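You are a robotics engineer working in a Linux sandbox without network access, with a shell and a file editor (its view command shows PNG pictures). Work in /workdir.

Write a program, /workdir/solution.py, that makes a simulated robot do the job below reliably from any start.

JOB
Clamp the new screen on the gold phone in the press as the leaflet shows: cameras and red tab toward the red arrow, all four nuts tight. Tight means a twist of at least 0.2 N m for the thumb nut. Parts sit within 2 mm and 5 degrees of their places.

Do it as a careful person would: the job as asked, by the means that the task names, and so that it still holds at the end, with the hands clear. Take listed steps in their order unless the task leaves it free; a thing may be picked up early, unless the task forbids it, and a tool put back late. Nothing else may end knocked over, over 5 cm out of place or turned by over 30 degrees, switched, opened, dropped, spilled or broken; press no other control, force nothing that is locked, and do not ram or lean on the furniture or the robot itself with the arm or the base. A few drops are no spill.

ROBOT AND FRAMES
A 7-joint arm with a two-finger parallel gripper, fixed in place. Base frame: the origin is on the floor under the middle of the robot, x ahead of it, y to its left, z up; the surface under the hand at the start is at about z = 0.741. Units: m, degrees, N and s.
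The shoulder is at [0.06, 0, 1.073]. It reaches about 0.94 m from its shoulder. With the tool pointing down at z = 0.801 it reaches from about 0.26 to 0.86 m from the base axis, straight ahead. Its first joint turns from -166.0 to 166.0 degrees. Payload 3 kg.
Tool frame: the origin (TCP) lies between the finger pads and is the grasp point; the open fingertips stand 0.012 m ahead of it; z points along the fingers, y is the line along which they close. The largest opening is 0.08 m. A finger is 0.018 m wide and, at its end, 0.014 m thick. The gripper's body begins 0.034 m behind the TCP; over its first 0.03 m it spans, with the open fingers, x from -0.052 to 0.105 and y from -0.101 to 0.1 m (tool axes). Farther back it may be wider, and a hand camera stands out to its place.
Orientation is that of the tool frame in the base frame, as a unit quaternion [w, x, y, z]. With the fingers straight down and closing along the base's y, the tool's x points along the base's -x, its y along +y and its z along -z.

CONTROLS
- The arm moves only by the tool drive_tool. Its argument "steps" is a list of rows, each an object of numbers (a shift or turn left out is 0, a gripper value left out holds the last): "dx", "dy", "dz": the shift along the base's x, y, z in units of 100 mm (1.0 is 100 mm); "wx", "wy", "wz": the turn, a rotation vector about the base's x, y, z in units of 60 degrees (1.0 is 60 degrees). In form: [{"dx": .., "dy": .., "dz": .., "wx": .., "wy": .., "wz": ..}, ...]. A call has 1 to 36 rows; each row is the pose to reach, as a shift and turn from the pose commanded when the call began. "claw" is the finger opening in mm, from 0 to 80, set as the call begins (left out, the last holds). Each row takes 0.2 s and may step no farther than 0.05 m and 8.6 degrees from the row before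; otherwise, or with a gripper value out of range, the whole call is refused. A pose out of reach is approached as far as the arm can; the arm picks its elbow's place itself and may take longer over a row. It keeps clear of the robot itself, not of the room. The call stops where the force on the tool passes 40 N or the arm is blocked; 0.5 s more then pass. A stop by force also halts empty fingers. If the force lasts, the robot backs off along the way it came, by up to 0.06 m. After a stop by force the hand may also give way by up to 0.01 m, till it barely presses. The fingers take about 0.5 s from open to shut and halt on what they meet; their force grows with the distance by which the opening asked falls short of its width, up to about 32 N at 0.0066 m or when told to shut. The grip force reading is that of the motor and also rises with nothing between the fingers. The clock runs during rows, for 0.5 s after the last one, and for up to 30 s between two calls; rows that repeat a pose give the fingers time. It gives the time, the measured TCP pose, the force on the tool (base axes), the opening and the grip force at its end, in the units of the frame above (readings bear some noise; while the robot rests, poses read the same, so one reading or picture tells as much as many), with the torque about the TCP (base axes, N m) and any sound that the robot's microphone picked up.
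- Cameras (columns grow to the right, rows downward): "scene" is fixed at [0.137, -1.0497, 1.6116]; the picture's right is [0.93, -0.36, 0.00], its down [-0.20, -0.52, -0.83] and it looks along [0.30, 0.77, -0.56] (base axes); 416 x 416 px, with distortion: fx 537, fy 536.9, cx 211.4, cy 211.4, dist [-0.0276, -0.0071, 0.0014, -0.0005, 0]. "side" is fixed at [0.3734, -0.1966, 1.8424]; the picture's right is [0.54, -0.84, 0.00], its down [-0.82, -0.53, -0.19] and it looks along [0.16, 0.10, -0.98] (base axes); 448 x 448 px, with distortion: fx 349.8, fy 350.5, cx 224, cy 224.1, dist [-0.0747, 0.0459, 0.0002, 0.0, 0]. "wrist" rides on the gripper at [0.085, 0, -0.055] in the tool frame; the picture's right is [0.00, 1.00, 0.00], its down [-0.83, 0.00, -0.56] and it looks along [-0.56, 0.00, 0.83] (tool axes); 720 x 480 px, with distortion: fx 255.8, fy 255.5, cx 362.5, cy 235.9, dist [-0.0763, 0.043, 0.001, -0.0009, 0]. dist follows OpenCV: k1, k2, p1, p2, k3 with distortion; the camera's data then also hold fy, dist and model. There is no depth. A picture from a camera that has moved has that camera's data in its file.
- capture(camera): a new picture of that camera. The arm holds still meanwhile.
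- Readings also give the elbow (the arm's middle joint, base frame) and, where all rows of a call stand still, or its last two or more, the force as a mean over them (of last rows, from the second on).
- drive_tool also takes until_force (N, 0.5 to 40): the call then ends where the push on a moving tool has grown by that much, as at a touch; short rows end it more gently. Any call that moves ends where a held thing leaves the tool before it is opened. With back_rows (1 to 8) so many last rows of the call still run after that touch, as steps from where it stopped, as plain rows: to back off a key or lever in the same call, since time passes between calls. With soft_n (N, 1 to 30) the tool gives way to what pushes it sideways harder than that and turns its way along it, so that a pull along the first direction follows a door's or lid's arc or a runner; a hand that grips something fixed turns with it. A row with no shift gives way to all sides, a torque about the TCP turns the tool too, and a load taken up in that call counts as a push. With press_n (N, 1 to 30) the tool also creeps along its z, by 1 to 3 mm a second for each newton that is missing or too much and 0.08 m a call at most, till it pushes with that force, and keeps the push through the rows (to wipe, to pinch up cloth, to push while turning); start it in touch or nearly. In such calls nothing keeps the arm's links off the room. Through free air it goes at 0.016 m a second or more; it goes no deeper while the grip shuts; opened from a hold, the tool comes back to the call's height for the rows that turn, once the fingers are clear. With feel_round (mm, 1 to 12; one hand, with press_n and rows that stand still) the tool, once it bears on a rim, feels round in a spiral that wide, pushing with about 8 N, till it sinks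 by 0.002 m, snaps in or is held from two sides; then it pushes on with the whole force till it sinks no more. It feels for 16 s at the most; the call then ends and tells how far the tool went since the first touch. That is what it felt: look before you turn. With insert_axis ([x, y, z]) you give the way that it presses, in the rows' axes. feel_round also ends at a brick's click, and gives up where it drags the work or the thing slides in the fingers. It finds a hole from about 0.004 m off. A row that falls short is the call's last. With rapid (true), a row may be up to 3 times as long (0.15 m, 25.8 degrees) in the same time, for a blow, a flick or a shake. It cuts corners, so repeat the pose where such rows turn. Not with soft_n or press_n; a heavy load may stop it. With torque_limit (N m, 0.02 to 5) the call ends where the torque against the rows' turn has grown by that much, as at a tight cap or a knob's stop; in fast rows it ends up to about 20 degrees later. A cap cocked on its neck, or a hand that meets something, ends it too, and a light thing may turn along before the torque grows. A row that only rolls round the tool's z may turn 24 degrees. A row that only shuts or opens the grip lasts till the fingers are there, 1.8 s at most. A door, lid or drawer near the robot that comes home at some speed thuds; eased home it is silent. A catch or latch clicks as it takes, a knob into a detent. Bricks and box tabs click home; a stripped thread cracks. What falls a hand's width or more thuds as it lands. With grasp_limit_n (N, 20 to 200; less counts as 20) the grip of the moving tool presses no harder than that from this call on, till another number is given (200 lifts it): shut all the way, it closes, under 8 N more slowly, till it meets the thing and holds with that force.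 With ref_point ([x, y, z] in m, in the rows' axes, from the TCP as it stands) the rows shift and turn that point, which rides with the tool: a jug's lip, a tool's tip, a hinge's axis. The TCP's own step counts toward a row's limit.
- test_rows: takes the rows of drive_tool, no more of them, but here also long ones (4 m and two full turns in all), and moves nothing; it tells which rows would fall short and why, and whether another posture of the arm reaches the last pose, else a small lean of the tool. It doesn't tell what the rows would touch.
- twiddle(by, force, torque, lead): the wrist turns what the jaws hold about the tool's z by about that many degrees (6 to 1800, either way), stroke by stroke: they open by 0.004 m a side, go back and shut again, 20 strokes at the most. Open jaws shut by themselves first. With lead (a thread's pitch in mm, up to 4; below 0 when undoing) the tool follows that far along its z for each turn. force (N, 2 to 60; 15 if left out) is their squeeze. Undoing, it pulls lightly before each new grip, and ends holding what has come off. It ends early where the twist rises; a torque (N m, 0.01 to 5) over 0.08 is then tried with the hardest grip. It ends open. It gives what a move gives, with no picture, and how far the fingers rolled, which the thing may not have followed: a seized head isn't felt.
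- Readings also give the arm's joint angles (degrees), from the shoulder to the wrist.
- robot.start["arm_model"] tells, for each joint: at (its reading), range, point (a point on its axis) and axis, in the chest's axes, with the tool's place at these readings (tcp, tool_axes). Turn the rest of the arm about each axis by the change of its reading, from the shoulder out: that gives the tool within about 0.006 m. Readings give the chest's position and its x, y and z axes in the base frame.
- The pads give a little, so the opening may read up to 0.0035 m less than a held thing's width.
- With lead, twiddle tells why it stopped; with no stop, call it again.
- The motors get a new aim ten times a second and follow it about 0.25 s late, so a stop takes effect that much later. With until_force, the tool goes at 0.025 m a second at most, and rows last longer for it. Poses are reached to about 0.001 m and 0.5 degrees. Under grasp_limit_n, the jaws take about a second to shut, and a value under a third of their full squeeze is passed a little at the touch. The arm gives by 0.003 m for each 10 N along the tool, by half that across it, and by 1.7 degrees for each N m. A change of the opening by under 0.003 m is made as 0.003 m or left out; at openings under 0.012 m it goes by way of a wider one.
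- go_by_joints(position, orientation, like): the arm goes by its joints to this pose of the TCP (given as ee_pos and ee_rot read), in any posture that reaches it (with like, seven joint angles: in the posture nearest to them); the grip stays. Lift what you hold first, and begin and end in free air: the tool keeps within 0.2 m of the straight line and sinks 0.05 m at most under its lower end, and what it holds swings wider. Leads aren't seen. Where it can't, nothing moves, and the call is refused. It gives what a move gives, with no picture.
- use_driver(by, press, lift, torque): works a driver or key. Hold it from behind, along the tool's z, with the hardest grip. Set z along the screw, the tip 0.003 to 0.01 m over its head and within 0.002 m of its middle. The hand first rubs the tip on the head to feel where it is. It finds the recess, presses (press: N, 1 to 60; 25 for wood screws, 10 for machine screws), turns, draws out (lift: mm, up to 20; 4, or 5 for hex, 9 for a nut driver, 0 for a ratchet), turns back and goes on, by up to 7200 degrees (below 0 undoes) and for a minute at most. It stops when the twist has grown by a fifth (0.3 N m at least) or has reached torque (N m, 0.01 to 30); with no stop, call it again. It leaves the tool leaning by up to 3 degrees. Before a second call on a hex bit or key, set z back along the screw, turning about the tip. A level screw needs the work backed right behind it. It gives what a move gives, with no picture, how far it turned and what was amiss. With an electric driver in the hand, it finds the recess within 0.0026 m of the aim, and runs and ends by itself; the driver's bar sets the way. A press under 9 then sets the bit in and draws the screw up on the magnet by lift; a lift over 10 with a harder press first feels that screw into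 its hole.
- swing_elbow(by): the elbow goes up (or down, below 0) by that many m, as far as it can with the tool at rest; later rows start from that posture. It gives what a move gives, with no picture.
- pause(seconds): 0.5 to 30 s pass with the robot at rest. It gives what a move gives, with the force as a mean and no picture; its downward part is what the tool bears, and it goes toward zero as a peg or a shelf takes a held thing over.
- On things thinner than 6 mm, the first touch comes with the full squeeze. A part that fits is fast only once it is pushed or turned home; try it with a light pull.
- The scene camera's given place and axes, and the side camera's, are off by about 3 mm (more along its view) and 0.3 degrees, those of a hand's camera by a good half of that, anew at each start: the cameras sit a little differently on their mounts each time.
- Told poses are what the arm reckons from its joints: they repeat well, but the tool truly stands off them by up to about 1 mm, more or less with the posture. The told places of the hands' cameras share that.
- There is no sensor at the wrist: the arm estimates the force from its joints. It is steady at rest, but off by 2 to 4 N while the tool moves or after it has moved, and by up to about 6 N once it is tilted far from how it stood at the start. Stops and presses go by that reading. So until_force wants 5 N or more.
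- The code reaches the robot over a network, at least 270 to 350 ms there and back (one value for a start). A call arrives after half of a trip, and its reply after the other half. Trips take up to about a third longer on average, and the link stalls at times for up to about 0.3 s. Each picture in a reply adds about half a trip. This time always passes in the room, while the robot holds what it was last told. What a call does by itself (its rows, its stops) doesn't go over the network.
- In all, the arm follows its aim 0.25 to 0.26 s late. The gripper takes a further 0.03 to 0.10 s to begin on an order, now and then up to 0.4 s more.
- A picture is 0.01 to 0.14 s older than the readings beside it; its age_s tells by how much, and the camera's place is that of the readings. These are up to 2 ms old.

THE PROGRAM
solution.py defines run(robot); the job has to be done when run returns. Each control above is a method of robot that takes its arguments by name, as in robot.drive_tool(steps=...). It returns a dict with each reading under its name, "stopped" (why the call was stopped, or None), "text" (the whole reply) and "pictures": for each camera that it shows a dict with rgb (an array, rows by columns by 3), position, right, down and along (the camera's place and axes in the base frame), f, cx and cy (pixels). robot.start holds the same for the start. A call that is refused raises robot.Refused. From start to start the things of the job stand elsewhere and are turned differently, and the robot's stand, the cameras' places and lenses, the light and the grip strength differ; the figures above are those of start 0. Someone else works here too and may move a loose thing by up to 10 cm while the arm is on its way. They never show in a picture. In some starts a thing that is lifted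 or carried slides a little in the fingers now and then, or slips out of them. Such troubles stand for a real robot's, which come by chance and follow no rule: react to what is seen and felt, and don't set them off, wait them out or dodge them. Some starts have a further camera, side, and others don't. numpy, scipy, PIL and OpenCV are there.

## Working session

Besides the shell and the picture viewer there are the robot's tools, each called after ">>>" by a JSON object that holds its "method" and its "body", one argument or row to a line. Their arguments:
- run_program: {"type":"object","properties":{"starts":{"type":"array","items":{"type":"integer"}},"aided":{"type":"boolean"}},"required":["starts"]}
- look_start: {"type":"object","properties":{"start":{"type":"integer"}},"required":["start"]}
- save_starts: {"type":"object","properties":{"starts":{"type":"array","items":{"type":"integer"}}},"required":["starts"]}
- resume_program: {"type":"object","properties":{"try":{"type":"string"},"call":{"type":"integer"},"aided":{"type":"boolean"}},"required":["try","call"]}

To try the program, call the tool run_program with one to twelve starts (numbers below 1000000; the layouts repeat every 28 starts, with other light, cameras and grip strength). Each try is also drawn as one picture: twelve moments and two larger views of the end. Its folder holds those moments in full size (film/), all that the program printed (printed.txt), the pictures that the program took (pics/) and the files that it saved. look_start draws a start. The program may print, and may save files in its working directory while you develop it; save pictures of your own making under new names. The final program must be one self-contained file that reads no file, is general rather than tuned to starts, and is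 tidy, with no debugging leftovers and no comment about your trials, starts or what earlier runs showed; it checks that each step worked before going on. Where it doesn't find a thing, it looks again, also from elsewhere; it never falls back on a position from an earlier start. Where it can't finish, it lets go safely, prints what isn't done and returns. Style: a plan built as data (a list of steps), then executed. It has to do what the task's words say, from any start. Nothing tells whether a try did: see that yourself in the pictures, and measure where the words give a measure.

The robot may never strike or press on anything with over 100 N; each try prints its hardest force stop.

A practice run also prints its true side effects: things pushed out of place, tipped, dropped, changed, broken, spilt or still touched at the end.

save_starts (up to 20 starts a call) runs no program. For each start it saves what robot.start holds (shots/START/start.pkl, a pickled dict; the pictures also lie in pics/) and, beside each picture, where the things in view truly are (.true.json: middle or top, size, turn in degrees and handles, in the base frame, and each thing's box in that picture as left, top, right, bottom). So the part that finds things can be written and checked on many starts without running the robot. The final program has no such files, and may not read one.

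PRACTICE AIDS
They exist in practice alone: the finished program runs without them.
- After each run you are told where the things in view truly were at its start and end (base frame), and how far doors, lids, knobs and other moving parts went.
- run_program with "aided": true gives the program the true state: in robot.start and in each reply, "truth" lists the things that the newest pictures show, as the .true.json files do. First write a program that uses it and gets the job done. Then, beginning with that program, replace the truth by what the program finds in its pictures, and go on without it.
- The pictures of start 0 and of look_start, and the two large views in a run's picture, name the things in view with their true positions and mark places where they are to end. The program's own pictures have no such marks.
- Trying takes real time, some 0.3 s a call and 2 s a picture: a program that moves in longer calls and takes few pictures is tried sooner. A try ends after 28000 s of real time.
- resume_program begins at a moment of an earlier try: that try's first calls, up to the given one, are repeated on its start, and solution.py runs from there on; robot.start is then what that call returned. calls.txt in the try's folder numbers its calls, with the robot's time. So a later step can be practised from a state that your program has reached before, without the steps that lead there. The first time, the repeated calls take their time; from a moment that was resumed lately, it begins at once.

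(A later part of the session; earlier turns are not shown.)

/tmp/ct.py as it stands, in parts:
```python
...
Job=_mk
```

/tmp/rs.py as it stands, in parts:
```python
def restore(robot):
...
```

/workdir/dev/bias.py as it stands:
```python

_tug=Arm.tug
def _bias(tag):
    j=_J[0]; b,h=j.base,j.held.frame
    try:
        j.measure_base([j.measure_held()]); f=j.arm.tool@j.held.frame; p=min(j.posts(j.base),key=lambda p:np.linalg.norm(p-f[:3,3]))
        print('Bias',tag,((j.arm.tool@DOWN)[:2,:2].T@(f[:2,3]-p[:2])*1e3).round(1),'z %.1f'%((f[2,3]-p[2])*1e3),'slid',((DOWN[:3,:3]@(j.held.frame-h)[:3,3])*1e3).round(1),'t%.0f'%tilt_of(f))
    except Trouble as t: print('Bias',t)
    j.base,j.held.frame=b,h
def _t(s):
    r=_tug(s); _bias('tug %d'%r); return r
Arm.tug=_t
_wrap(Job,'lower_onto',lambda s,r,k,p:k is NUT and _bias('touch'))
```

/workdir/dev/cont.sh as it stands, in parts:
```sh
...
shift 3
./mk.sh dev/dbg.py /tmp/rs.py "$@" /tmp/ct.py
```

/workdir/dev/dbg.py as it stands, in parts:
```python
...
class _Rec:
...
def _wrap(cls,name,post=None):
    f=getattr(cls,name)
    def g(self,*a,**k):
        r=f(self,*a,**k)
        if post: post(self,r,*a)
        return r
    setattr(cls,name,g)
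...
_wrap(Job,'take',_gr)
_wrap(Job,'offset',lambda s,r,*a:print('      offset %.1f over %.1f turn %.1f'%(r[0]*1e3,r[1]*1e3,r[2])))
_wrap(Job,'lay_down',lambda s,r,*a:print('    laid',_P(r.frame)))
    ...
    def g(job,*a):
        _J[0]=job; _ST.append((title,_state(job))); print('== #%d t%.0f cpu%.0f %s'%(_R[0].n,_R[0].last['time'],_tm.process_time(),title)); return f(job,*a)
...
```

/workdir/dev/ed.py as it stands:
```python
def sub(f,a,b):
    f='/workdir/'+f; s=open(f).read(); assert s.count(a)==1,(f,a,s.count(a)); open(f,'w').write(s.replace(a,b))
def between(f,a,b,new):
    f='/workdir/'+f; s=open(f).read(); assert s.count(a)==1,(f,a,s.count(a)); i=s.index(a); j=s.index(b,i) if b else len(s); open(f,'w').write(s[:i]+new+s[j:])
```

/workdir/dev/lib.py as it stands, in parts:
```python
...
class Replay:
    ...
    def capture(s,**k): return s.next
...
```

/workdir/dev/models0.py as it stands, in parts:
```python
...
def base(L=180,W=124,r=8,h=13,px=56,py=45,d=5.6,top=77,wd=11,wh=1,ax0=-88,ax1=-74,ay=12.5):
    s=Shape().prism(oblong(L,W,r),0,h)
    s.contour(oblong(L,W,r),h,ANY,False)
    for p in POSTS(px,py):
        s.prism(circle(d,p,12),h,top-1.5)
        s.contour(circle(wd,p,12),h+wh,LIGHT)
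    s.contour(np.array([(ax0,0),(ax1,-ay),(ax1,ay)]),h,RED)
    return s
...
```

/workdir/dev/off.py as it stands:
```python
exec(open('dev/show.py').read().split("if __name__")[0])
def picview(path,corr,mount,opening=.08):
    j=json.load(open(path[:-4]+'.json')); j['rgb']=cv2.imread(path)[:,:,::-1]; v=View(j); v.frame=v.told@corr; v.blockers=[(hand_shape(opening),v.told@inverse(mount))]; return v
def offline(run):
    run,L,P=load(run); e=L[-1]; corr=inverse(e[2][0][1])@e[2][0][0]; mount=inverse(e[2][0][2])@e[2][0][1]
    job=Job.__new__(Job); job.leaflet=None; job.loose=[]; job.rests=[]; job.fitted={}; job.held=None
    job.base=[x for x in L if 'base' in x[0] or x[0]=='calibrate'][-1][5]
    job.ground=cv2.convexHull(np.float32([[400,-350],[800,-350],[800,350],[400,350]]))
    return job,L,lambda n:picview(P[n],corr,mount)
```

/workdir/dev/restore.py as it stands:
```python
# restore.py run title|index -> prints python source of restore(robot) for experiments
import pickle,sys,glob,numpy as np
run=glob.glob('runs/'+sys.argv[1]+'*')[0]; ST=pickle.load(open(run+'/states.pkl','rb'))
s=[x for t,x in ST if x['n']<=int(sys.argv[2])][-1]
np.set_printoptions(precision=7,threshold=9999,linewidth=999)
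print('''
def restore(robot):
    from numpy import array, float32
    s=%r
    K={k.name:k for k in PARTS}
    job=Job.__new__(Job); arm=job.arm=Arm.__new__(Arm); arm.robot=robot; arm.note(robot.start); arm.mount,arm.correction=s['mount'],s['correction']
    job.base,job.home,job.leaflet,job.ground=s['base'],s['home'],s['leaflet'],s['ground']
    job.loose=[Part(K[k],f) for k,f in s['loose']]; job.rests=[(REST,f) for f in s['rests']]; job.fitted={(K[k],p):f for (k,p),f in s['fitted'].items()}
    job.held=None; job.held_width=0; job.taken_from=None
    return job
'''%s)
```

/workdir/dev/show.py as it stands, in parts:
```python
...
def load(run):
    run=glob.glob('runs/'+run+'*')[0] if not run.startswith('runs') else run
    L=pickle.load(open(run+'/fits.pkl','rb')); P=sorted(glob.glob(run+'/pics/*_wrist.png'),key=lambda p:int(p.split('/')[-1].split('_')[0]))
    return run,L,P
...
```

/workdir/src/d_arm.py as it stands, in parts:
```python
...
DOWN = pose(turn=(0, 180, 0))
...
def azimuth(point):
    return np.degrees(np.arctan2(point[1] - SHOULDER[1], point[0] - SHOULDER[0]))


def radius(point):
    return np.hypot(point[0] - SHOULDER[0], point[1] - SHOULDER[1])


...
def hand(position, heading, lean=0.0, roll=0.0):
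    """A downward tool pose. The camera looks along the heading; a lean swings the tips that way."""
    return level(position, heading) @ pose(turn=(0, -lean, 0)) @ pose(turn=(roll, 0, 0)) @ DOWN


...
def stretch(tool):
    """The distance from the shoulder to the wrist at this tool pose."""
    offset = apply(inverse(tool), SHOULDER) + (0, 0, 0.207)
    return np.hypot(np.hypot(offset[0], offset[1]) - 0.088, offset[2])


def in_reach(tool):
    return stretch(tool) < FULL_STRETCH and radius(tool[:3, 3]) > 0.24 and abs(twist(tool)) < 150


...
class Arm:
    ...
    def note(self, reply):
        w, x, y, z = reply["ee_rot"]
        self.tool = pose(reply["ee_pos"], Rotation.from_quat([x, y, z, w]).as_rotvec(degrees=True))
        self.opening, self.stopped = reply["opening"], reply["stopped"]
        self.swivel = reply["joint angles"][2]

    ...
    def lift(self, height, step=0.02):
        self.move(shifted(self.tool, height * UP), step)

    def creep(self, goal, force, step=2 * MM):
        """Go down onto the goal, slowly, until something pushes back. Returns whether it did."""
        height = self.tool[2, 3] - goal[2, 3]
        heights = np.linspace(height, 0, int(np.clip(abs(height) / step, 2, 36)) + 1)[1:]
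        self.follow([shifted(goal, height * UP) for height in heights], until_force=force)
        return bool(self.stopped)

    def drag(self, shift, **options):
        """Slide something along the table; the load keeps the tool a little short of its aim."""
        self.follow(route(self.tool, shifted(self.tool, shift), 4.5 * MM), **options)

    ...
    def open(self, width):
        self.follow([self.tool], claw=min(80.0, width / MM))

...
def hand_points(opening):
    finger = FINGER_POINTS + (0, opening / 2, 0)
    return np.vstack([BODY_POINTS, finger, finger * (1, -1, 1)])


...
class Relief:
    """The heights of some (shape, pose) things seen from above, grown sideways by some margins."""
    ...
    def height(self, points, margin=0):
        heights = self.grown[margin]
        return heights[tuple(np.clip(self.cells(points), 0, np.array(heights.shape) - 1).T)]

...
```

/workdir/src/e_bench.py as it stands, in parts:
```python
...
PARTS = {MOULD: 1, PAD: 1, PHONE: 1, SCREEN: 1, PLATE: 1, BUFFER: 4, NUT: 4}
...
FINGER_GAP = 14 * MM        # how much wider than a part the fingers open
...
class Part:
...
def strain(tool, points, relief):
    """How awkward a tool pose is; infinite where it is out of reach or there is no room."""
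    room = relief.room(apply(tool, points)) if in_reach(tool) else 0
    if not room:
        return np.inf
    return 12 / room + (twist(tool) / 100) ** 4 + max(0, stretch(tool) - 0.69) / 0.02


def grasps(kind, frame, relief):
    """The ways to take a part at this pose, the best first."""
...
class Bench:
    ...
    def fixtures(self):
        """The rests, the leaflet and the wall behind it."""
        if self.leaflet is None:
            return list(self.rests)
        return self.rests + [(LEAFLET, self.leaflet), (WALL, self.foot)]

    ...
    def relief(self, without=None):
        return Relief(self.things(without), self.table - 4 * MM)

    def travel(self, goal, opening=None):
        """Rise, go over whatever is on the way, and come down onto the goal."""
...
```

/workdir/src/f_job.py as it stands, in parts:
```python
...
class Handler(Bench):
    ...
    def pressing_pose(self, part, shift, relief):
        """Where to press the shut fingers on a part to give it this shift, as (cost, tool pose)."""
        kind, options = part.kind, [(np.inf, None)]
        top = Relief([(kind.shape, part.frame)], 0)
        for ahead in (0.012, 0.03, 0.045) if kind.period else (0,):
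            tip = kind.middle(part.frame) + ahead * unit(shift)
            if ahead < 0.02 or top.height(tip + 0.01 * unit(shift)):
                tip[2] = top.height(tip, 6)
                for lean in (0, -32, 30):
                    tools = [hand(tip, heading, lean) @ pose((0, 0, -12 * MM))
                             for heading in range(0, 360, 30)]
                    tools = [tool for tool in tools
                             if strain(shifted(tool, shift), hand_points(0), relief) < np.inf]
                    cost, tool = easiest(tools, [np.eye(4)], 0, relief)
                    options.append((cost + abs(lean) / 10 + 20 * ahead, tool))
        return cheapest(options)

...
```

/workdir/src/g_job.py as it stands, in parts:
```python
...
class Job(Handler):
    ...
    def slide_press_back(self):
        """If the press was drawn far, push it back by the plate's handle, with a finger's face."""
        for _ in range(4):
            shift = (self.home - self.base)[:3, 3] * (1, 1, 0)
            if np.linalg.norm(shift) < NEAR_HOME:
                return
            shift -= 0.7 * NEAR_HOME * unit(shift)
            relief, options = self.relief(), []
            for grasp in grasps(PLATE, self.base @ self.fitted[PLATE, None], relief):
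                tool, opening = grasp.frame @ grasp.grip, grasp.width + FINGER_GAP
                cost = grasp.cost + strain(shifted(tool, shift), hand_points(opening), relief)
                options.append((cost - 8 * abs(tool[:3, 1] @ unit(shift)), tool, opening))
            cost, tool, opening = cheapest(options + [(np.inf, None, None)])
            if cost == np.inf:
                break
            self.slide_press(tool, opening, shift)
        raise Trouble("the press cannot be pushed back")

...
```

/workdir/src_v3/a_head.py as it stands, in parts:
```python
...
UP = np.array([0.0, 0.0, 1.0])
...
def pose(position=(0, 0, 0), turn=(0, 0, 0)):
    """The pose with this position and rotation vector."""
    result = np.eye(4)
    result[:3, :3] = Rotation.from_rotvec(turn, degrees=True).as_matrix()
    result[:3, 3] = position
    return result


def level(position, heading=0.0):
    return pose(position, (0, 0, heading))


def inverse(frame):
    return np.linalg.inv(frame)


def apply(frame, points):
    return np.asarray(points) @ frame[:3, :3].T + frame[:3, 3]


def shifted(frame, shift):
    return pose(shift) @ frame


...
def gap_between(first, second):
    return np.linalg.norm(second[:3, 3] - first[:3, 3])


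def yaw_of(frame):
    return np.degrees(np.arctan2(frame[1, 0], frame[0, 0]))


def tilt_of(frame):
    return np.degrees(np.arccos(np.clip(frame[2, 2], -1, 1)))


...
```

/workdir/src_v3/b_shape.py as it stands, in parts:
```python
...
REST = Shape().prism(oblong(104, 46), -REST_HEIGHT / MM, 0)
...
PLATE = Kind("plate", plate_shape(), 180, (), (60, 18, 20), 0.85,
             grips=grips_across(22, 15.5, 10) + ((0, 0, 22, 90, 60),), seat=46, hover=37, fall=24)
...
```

```bash
cd /workdir && cut -c1-200 runs/027_start100/debug.txt | head -75; tail -30 runs/027_start100/debug.txt | cut -c1-200
```

```text
== #0 t451 cpu1 slide the plate onto the four posts
      #5 p2 measure 0.82 n234 d[0.4, -0.7, 0.8] r[0.0, -0.2, -0.0]
    seen [838.0, 394.8, 740.5] y143.8 t0.0 [(0.742, 0)]
      #8 drive_tool t479 z780.5 F[1.4, -2.5, 1.2] op0.0 | stopped in row 11: the force on the tool changed by as much as was asked; t 
Dragged plate [787.7, 372.6, 740.5] y143.8 t0.0
      #15 p4 measure 0.31 n140 d[0.7, 0.3, 0.2] r[-4.6, 0.3, 0.2]
      #19 p6 measure 0.65 n190 d[-0.5, 0.5, 0.2] r[-0.1, -0.4, 0.1]
    seen [833.3, 391.8, 740.5] y143.9 t0.0 [(0.742, 0)]
      #22 drive_tool t524 z780.4 F[1.7, -3.9, 2.0] op0.0 | stopped in row 11: the force on the tool changed by as much as was asked; t 
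Dragged plate [801.3, 377.6, 740.5] y143.9 t0.0
      #29 p8 measure 0.34 n155 d[1.4, -1.2, -0.3] r[0.9, -2.2, 1.1]
      #33 p10 measure 0.75 n215 d[-0.3, 0.2, 0.7] r[0.0, -0.2, 0.2]
    seen [829.4, 391.1, 740.5] y143.3 t0.0 [(0.742, 0)]
      #36 drive_tool t571 z781.3 F[1.0, -2.3, 2.1] op0.0 | stopped in row 11: the force on the tool changed by as much as was asked; t 
Dragged plate [788.0, 373.3, 740.5] y143.3 t0.0
      #43 p12 measure 0.35 n158 d[0.1, -0.9, -0.0] r[0.8, -0.8, -0.7]
      #47 p14 measure 0.87 n392 d[0.2, 0.3, 0.6] r[0.1, -0.1, 0.0]
    seen [819.9, 383.8, 740.6] y141.1 t0.0 [(0.742, 0)]
    took plate cost 6.7 grip [0.0, 0.0, 24.6] tilt 24 twist -21 r 0.850 op 59.8
      #56 drive_tool t614 z763.4 F[3.0, -3.3, -2.2] op59.8 | stopped in row 13: the force on the tool changed by as much as was asked; t 
    laid [402.7, 378.5, 738.7] y-41.8 t0.3
      #61 swing_elbow t624 z827.4 F[0.6, -2.1, 0.4] op29.1 |   0 None [25.3, -84.7]
      #63 p16 measure 0.96 n253 d[-0.2, -0.8, -1.0] r[-0.2, 0.1, 0.2]
    seen [402.1, 378.1, 739.5] y-41.6 t0.0 [(0.74, 0)]
    took plate cost 0.8 grip [0.0, 0.0, 22.0] tilt 0 twist 45 r 0.510 op 16.0
      #70 swing_elbow t638 z859.4 F[0.5, -1.1, -3.9] op16.0 |   0 None [30.8, -78.3]
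      #73 p17 measure_held 0.87 n122 d[-0.0, 0.3, 0.3] r[0.1, -0.1, -0.2]
      #73 p17 measure_base 1.00 n77 d[0.3, -0.0, 0.0] r[-0.0, -0.0, 0.1]
      #75 p18 measure_held 0.89 n124 d[0.0, -0.0, -0.0] r[0.1, -0.0, 0.0]
      #75 p18 measure_base 0.97 n73 d[0.0, -0.1, 0.0] r[-0.0, -0.0, 0.1]
      #77 drive_tool t651 z809.8 F[0.4, -2.4, -0.9] op16.0 | stopped in row 21: the force on the tool changed by as much as was asked; t 
      #78 p19 measure_held 0.99 n104 d[0.0, -0.0, 0.0] r[0.1, -0.1, -0.1]
      offset 0.4 over 1.2 turn 0.3
      #81 p20 put_in 0.99 n122 d[-0.4, -0.2, 0.8] r[0.1, -0.1, 0.2]
      offset 0.5 over 0.8 turn 179.8
      offset 0.5 over 0.8 turn 0.2
      offset 0.5 over 0.8 turn 0.2
== #81 t655 cpu75 put a buffer on post 1
      #86 p22 measure 0.89 n165 d[0.2, -2.0, 0.5] r[-9.1, -0.9, 0.0]
    seen [550.2, 320.4, 741.0] y126.5 t9.1 [(0.74, 11)]
    took buffer cost 0.8 grip [0.0, 0.0, 15.5] tilt 0 twist 4 r 0.583 op 16.3
      #93 drive_tool t681 z756.9 F[0.3, -2.0, 2.1] op16.3 | stopped in row 13: the force on the tool changed by as much as was asked; t 
    laid [570.3, 395.2, 741.2] y68.1 t0.2
      #99 p24 measure 0.97 n181 d[-0.1, 0.4, 1.3] r[0.3, -0.6, 0.0]
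    seen [570.0, 396.3, 740.5] y68.1 t0.0 [(0.742, 0)]
    took buffer cost 0.8 grip [0.0, 0.0, 15.5] tilt 0 twist -15 r 0.646 op 16.3
      #108 p25 measure_held 0.95 n38 d[-0.5, 0.3, 0.8] r[-0.0, 1.7, 0.0]
      #108 p25 measure_held 0.78 n31 d[0.8, 0.1, 0.0] r[-0.0, 0.2, 0.0]
      #108 p25 measure_base 0.83 n246 d[0.2, 0.4, 0.7] r[-0.0, 0.2, 0.1]
      #110 p26 measure_held 0.85 n34 d[0.1, -0.0, -0.2] r[-0.0, 0.9, 0.0]
      #110 p26 measure_held 0.88 n35 d[-0.1, -0.0, -0.0] r[0.0, 0.1, 0.0]
      #110 p26 measure_base 0.84 n225 d[-0.4, 0.1, 0.4] r[-0.0, 0.1, -0.0]
      #112 drive_tool t712 z830.7 F[2.6, -1.8, 1.4] op16.3 | stopped in row 7: the force on the tool changed by as much as was asked; th 
      feel: ['stopped in row 3: it sank and bears again, or is held from two sides; the commanded pose is now the measured one']
      #113 drive_tool t716 z809.7 F[0.8, -1.1, 3.7] op17.6 | stopped in row 3: it sank and bears again, or is held from two sides; the c 
      offset 0.0 over 0.0 turn 0.3
      #116 p27 put_in 1.00 n73 d[-0.5, -0.1, 0.4] r[-0.1, -0.0, -0.0]
      offset 0.5 over 0.4 turn 105.0
      offset 0.5 over 0.4 turn 90.0
      offset 0.5 over 0.4 turn 75.0
      offset 0.5 over 0.4 turn 60.0
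      offset 0.5 over 0.4 turn 45.0
      offset 0.5 over 0.4 turn 30.0
      offset 0.5 over 0.4 turn 15.0
      offset 0.5 over 0.4 turn 0.1
      offset 0.5 over 0.4 turn 15.0
      offset 0.5 over 0.4 turn 30.0
      offset 0.5 over 0.4 turn 45.0
      offset 0.5 over 0.4 turn 60.0
      offset 0.5 over 0.4 turn 75.0
      offset 0.5 over 0.4 turn 90.0
      offset 0.5 over 0.4 turn 105.0
      offset 0.5 over 0.4 turn 120.0
      offset 0.5 over 0.4 turn 135.0
      offset 0.5 over 0.4 turn 150.0
      offset 0.5 over 0.2 turn 0.0
    nut 3 69.7 [('pressure ', 0.787, 0), ('thumb nut', 0.811, 0), ('thumb nut', 0.811, 0), ('thumb nut', 0.811, 0), ('thumb nut', 0.811, 0)]
    hard 3 1 j7 [-118, -117, -117, -88, -88, -89]
== #622 t1832 cpu125 put the press back near its first place
Trouble with the step 'put the press back near its first place': the press cannot be pushed back.
      #628 p102 measure_base 0.91 n497 d[0.1, -0.2, 0.1] r[-0.1, -0.1, -0.0]
    base [548.5, 539.8, 740.5] y-35.4 t0.0 short -5.0
    parts []
== #640 t1861 cpu127 put the press back near its first place
Trouble with the step 'put the press back near its first place': the press cannot be pushed back.
      #643 swing_elbow t1866 z1000.8 F[1.2, -3.5, 0.4] op80.0 |   0 None [31.1, 7.3]
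      #647 p110 measure_base 0.88 n467 d[0.4, -0.1, 0.4] r[-0.1, -0.1, 0.0]
    base [548.8, 539.5, 740.5] y-35.4 t0.0 short -5.1
      #648 swing_elbow t1875 z900.3 F[-1.2, -1.9, 1.2] op80.0 |   0 None [24.5, -69.1]
      #651 swing_elbow t1881 z1001.2 F[0.9, -0.8, -0.7] op80.0 |   0 None [23.5, -10.8]
    parts []
== #661 t1894 cpu130 put the press back near its first place
Trouble with the step 'put the press back near its first place': the press cannot be pushed back.
      #667 p118 measure_base 0.88 n459 d[-0.5, 0.1, 0.1] r[-0.0, -0.2, 0.0]
    base [548.4, 539.8, 740.5] y-35.4 t0.0 short -5.1
      #670 swing_elbow t1912 z1001.0 F[0.8, -2.4, 1.0] op80.0 |   0 None [7.9, -3.8]
    parts []
== #680 t1926 cpu131 put the press back near its first place
Trouble with the step 'put the press back near its first place': the press cannot be pushed back.
      #686 p126 measure_base 0.90 n480 d[0.3, -0.3, 0.2] r[-0.1, -0.1, -0.0]
    base [548.5, 539.4, 740.5] y-35.4 t0.0 short -5.3
    parts []
== #698 t1954 cpu133 put the press back near its first place
Trouble with the step 'put the press back near its first place': the press cannot be pushed back.
Not done: put the press back near its first place; take the hand away.
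```

```bash
cd /workdir && cat > dev/st.py <<'E'
exec(open('dev/off.py').read())
def state(run,i):
    ST=pickle.load(open(glob.glob('runs/'+run+'*')[0]+'/states.pkl','rb'))
    s=ST[i][1] if isinstance(i,int) else [x for t,x in ST if i in t][0]
    K={k.name:k for k in PARTS}; job=Job.__new__(Job)
    job.base,job.home,job.leaflet,job.ground=s['base'],s['home'],s['leaflet'],s['ground']
    job.loose=[Part(K[k],f) for k,f in s['loose']]; job.rests=[(REST,f) for f in s['rests']]; job.fitted={(K[k],p):f for (k,p),f in s['fitted'].items()}
    job.held=None; return job
E
python3 - <<'E'
exec(open('dev/st.py').read())
job=state('027_start100',-1); R=job.relief(); F=job.base@job.fitted[PLATE,None]
print(len(grasps(PLATE,F,R)))
for h in (0,90,180,270):
    t=F@hand((0,0,.022),h); P=apply(t,hand_points(.03 if h%180==0 else .074)); bad=P[:,2]<R.height(P,3)
    print(h,in_reach(t),bad.sum(),(apply(inverse(F),P[bad])*1e3).round()[:4].tolist(),((R.height(P,3)[bad]-F[2,3])*1e3).round()[:4])
job=state('024_start96','slide the plate'); p=[p for p in job.loose if p.kind is PLATE][0]
print(p.frame[:3,3],yaw_of(p.frame),azimuth(p.frame[:3,3]),radius(p.frame[:3,3]),[(round(g.cost,1),g.grip[:3,3].round(3),round(tilt_of(g.grip@DOWN)),round(stretch(g.frame@g.grip),3)) for g in grasps(PLATE,p.frame,job.relief(p))])
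E
grep -A14 "slide the plate" runs/024_start96/debug.txt | cut -c1-160 | head -24
```

```text
103
0 True 0 [] []
90 True 0 [] []
180 True 0 [] []
270 True 0 [] []
[0.81803238 0.46335527 0.73929735] 12.103328172810691 31.435798262153217 0.888431876358463 [(np.float64(11.5), array([0.02 , 0.   , 0.025]), 40, np.float64(0.704))]
== #135 t249 cpu43 slide the plate onto the four posts
Trouble with the step 'slide the plate onto the four posts': the plate is out of reach.
      #141 p42 measure_base 0.98 n384 d[-0.3, -0.2, 0.0] r[-0.0, 0.0, -0.1]
    base [501.6, 555.3, 739.3] y-6.5 t0.0 short -8.3
    parts [('buffer', '[381.3, 335.4, 739.3] y76.0 t0.0'), ('nut', '[331.8, 502.3, 739.3] y116.3 t0.0')]
== #153 t280 cpu60 slide the plate onto the four posts
      #154 swing_elbow t297 z999.2 F[1.6, -0.6, -1.8] op80.0 |   0 None [32.3, 8.1]
      #159 p50 measure 0.61 n279 d[-0.3, 0.4, 0.0] r[-0.5, 1.0, 0.0]
    seen [815.5, 463.2, 739.3] y12.3 t0.0 [(0.74, 1)]
    took plate cost 8.9 grip [-20.0, 0.0, 24.9] tilt 32 twist -65 r 0.867 op 16.0
      #166 drive_tool t326 z766.4 F[2.1, -0.8, -4.2] op16.0 | stopped in row 11: the force on the tool changed by as much as was asked; t 
    laid [623.4, 372.9, 741.8] y93.1 t0.5
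      #169 swing_elbow t332 z816.6 F[0.7, -0.3, -1.3] op30.0 |   0 None [21.6, -100.9]
      #173 p52 measure 0.97 n253 d[1.4, 0.4, 1.0] r[0.6, -0.1, -0.0]
    seen [623.1, 375.4, 739.3] y92.9 t0.0 [(0.742, 0)]
    took plate cost 0.8 grip [0.0, 0.0, 22.0] tilt 0 twist 14 r 0.676 op 16.0
      #182 p53 measure_held 0.85 n125 d[-1.5, -0.3, 0.7] r[0.6, -0.2, -0.1]
      #182 p53 measure_base 0.89 n65 d[0.0, 0.5, -0.0] r[0.0, 0.0, -0.0]
      #184 p54 measure_held 0.82 n120 d[0.0, -0.0, -0.0] r[0.0, 0.0, 0.0]
      #184 p54 measure_base 0.86 n63 d[0.1, -0.1, -0.0] r[-0.0, 0.0, 0.1]
```

```bash
cd /workdir && python3 - <<'E'
exec(open('dev/ed.py').read())
sub('src/g_job.py','''            relief, options = self.relief(), []
            for grasp in grasps(PLATE, self.base @ self.fitted[PLATE, None], relief):
                tool, opening = grasp.frame @ grasp.grip, grasp.width + FINGER_GAP
                cost = grasp.cost + strain(shifted(tool, shift), hand_points(opening), relief)
''','''            around, options = Relief(self.fixtures(), self.table), []
            for grasp in grasps(PLATE, self.base @ self.fitted[PLATE, None], self.relief()):
                tool, opening = grasp.frame @ grasp.grip, grasp.width + FINGER_GAP
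                cost = grasp.cost + strain(shifted(tool, shift), hand_points(opening), around)
''')
E
cat > dev/x8.py <<'E'

def run(robot):
    job = restore(robot); arm = job.arm; last=[robot.start]; note=arm.note
    def n2(r): last[0] = r; note(r)
    arm.note = n2
    def plate():
        t=[t for t in robot.capture(camera='wrist')['truth'] if t['name']=='pressure plate'][0]
        return level([*t['centre'][:2],job.table],t['yaw'])
    part=[p for p in job.loose if p.kind is PLATE][0]
    for force,lean,heading in ((14,30,0),(25,30,0),(14,-32,180),(8,30,0),(14,0,0)):
        F=part.frame; az=azimuth(F[:3,3]); inward=-level((0,0,0),az)[:3,0]
        tip=F[:3,3]+0.04*inward+0.008*UP
        tool=hand(tip,az+heading,lean)@pose((0,0,-.012))
        if not in_reach(tool): print('no reach',force,lean); continue
        job.travel(shifted(tool,0.02*UP),0); arm.creep(shifted(tool,-0.01*UP),6); z=arm.tool[2,3]
        arm.drag(0.025*inward,press_n=force,insert_axis=[0,0,-1]); f=last[0]['ft_force']; z2=arm.tool[2,3]
        arm.lift(0.05,0.015); part.frame=plate()
        print(force,lean,'z',round(z,4),round(z2,4),f,arm.stopped,'moved',round(gap_between(F,part.frame)*1e3),round(yaw_of(part.frame)))
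E
python3 dev/restore.py 024_start100 247 > /tmp/rs.py; ./mk.sh /tmp/rs.py dev/x8.py
```

```text
(no output)
```

>>> {"method": "resume_program", "body": {
  "try": "024_start100",
  "call": 247,
  "aided": true
}}

```text
start 100: the program ran to its end; ended at 512 s after 30 calls; force stops 0; side effects: none; picture: runs/028_start100/film.png
truly, at the start (base frame, m): press base middle [0.596, 0.583, 0.78], turned -35.0 degrees; phone mould middle [0.47, 0.749, 0.755], turned -28.0 degrees; opened gold phone middle [0.295, 0.631, 0.76], turned -28.0 degrees; new screen middle [0.356, 0.711, 0.757], turned -39.0 degrees; pressure pad middle [0.648, 0.35, 0.747], turned -45.0 degrees; pressure plate middle [0.763, 0.455, 0.755], turned -36.0 degrees; rubber buffer middle [0.481, 0.531, 0.75], turned 180.0 degrees; rubber buffer middle [0.55, 0.319, 0.75], turned -42.0 degrees; rubber buffer middle [0.749, 0.31, 0.75], turned -70.0 degrees; rubber buffer middle [0.574, 0.457, 0.75], turned -40.0 degrees; thumb nut middle [0.458, 0.487, 0.749], turned -161.0 degrees; thumb nut middle [0.636, 0.27, 0.749], turned -108.0 degrees; thumb nut middle [0.713, 0.241, 0.749], turned -177.0 degrees; thumb nut middle [0.509, 0.276, 0.747], turned -125.0 degrees
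truly, at the end (base frame, m): press base middle [0.552, 0.542, 0.78], turned -35.0 degrees; phone mould middle [0.552, 0.542, 0.77], turned -35.0 degrees; opened gold phone middle [0.552, 0.541, 0.771], turned -35.0 degrees; new screen middle [0.553, 0.542, 0.776], turned -35.0 degrees; pressure pad middle [0.553, 0.541, 0.783], turned -34.0 degrees; pressure plate middle [0.816, 0.383, 0.755], turned -34.0 degrees; rubber buffer middle [0.507, 0.422, 0.75], turned 165.0 degrees; rubber buffer middle [0.55, 0.319, 0.75], turned -42.0 degrees; rubber buffer middle [0.749, 0.31, 0.75], turned -70.0 degrees; rubber buffer middle [0.391, 0.518, 0.75], turned -67.0 degrees; thumb nut middle [0.458, 0.487, 0.749], turned -161.0 degrees; thumb nut middle [0.636, 0.27, 0.749], turned -108.0 degrees; thumb nut middle [0.713, 0.241, 0.749], turned -177.0 degrees; thumb nut middle [0.509, 0.276, 0.747], turned -125.0 degrees; red phone middle [0.952, 0.125, 0.81], turned -45.0 degrees; blue phone middle [0.989, 0.162, 0.81], turned -45.0 degrees
14 30 z 0.7646 0.7645 [5.8, -0.3, 13.2] None moved 7 -35
25 30 z 0.7646 0.7646 [12.4, 1.1, 26.5] None moved 5 -34
14 -32 z 0.7647 0.7647 [7.7, -0.3, 11.9] None moved 7 -34
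8 30 z 0.7646 0.7647 [5.2, 0.0, 10.0] None moved 4 -34
no reach 14 0
```

```bash
cd /workdir && python3 - <<'E'
exec(open('dev/ed.py').read())
sub('src/f_job.py','options.append((cost + abs(lean) / 10 + 20 * ahead, tool))','options.append((cost + abs(lean) / 10 + 100 * (tip[2] - self.table), tool))')
sub('dev/dbg.py',"_wrap(Job,'offset',lambda s,r,*a:print(","_wrap(Job,'offset',lambda s,r,*a:r[2]<12 and print(")
E
./mk.sh dev/dbg.py dev/bias.py
```

```text
(no output)
```

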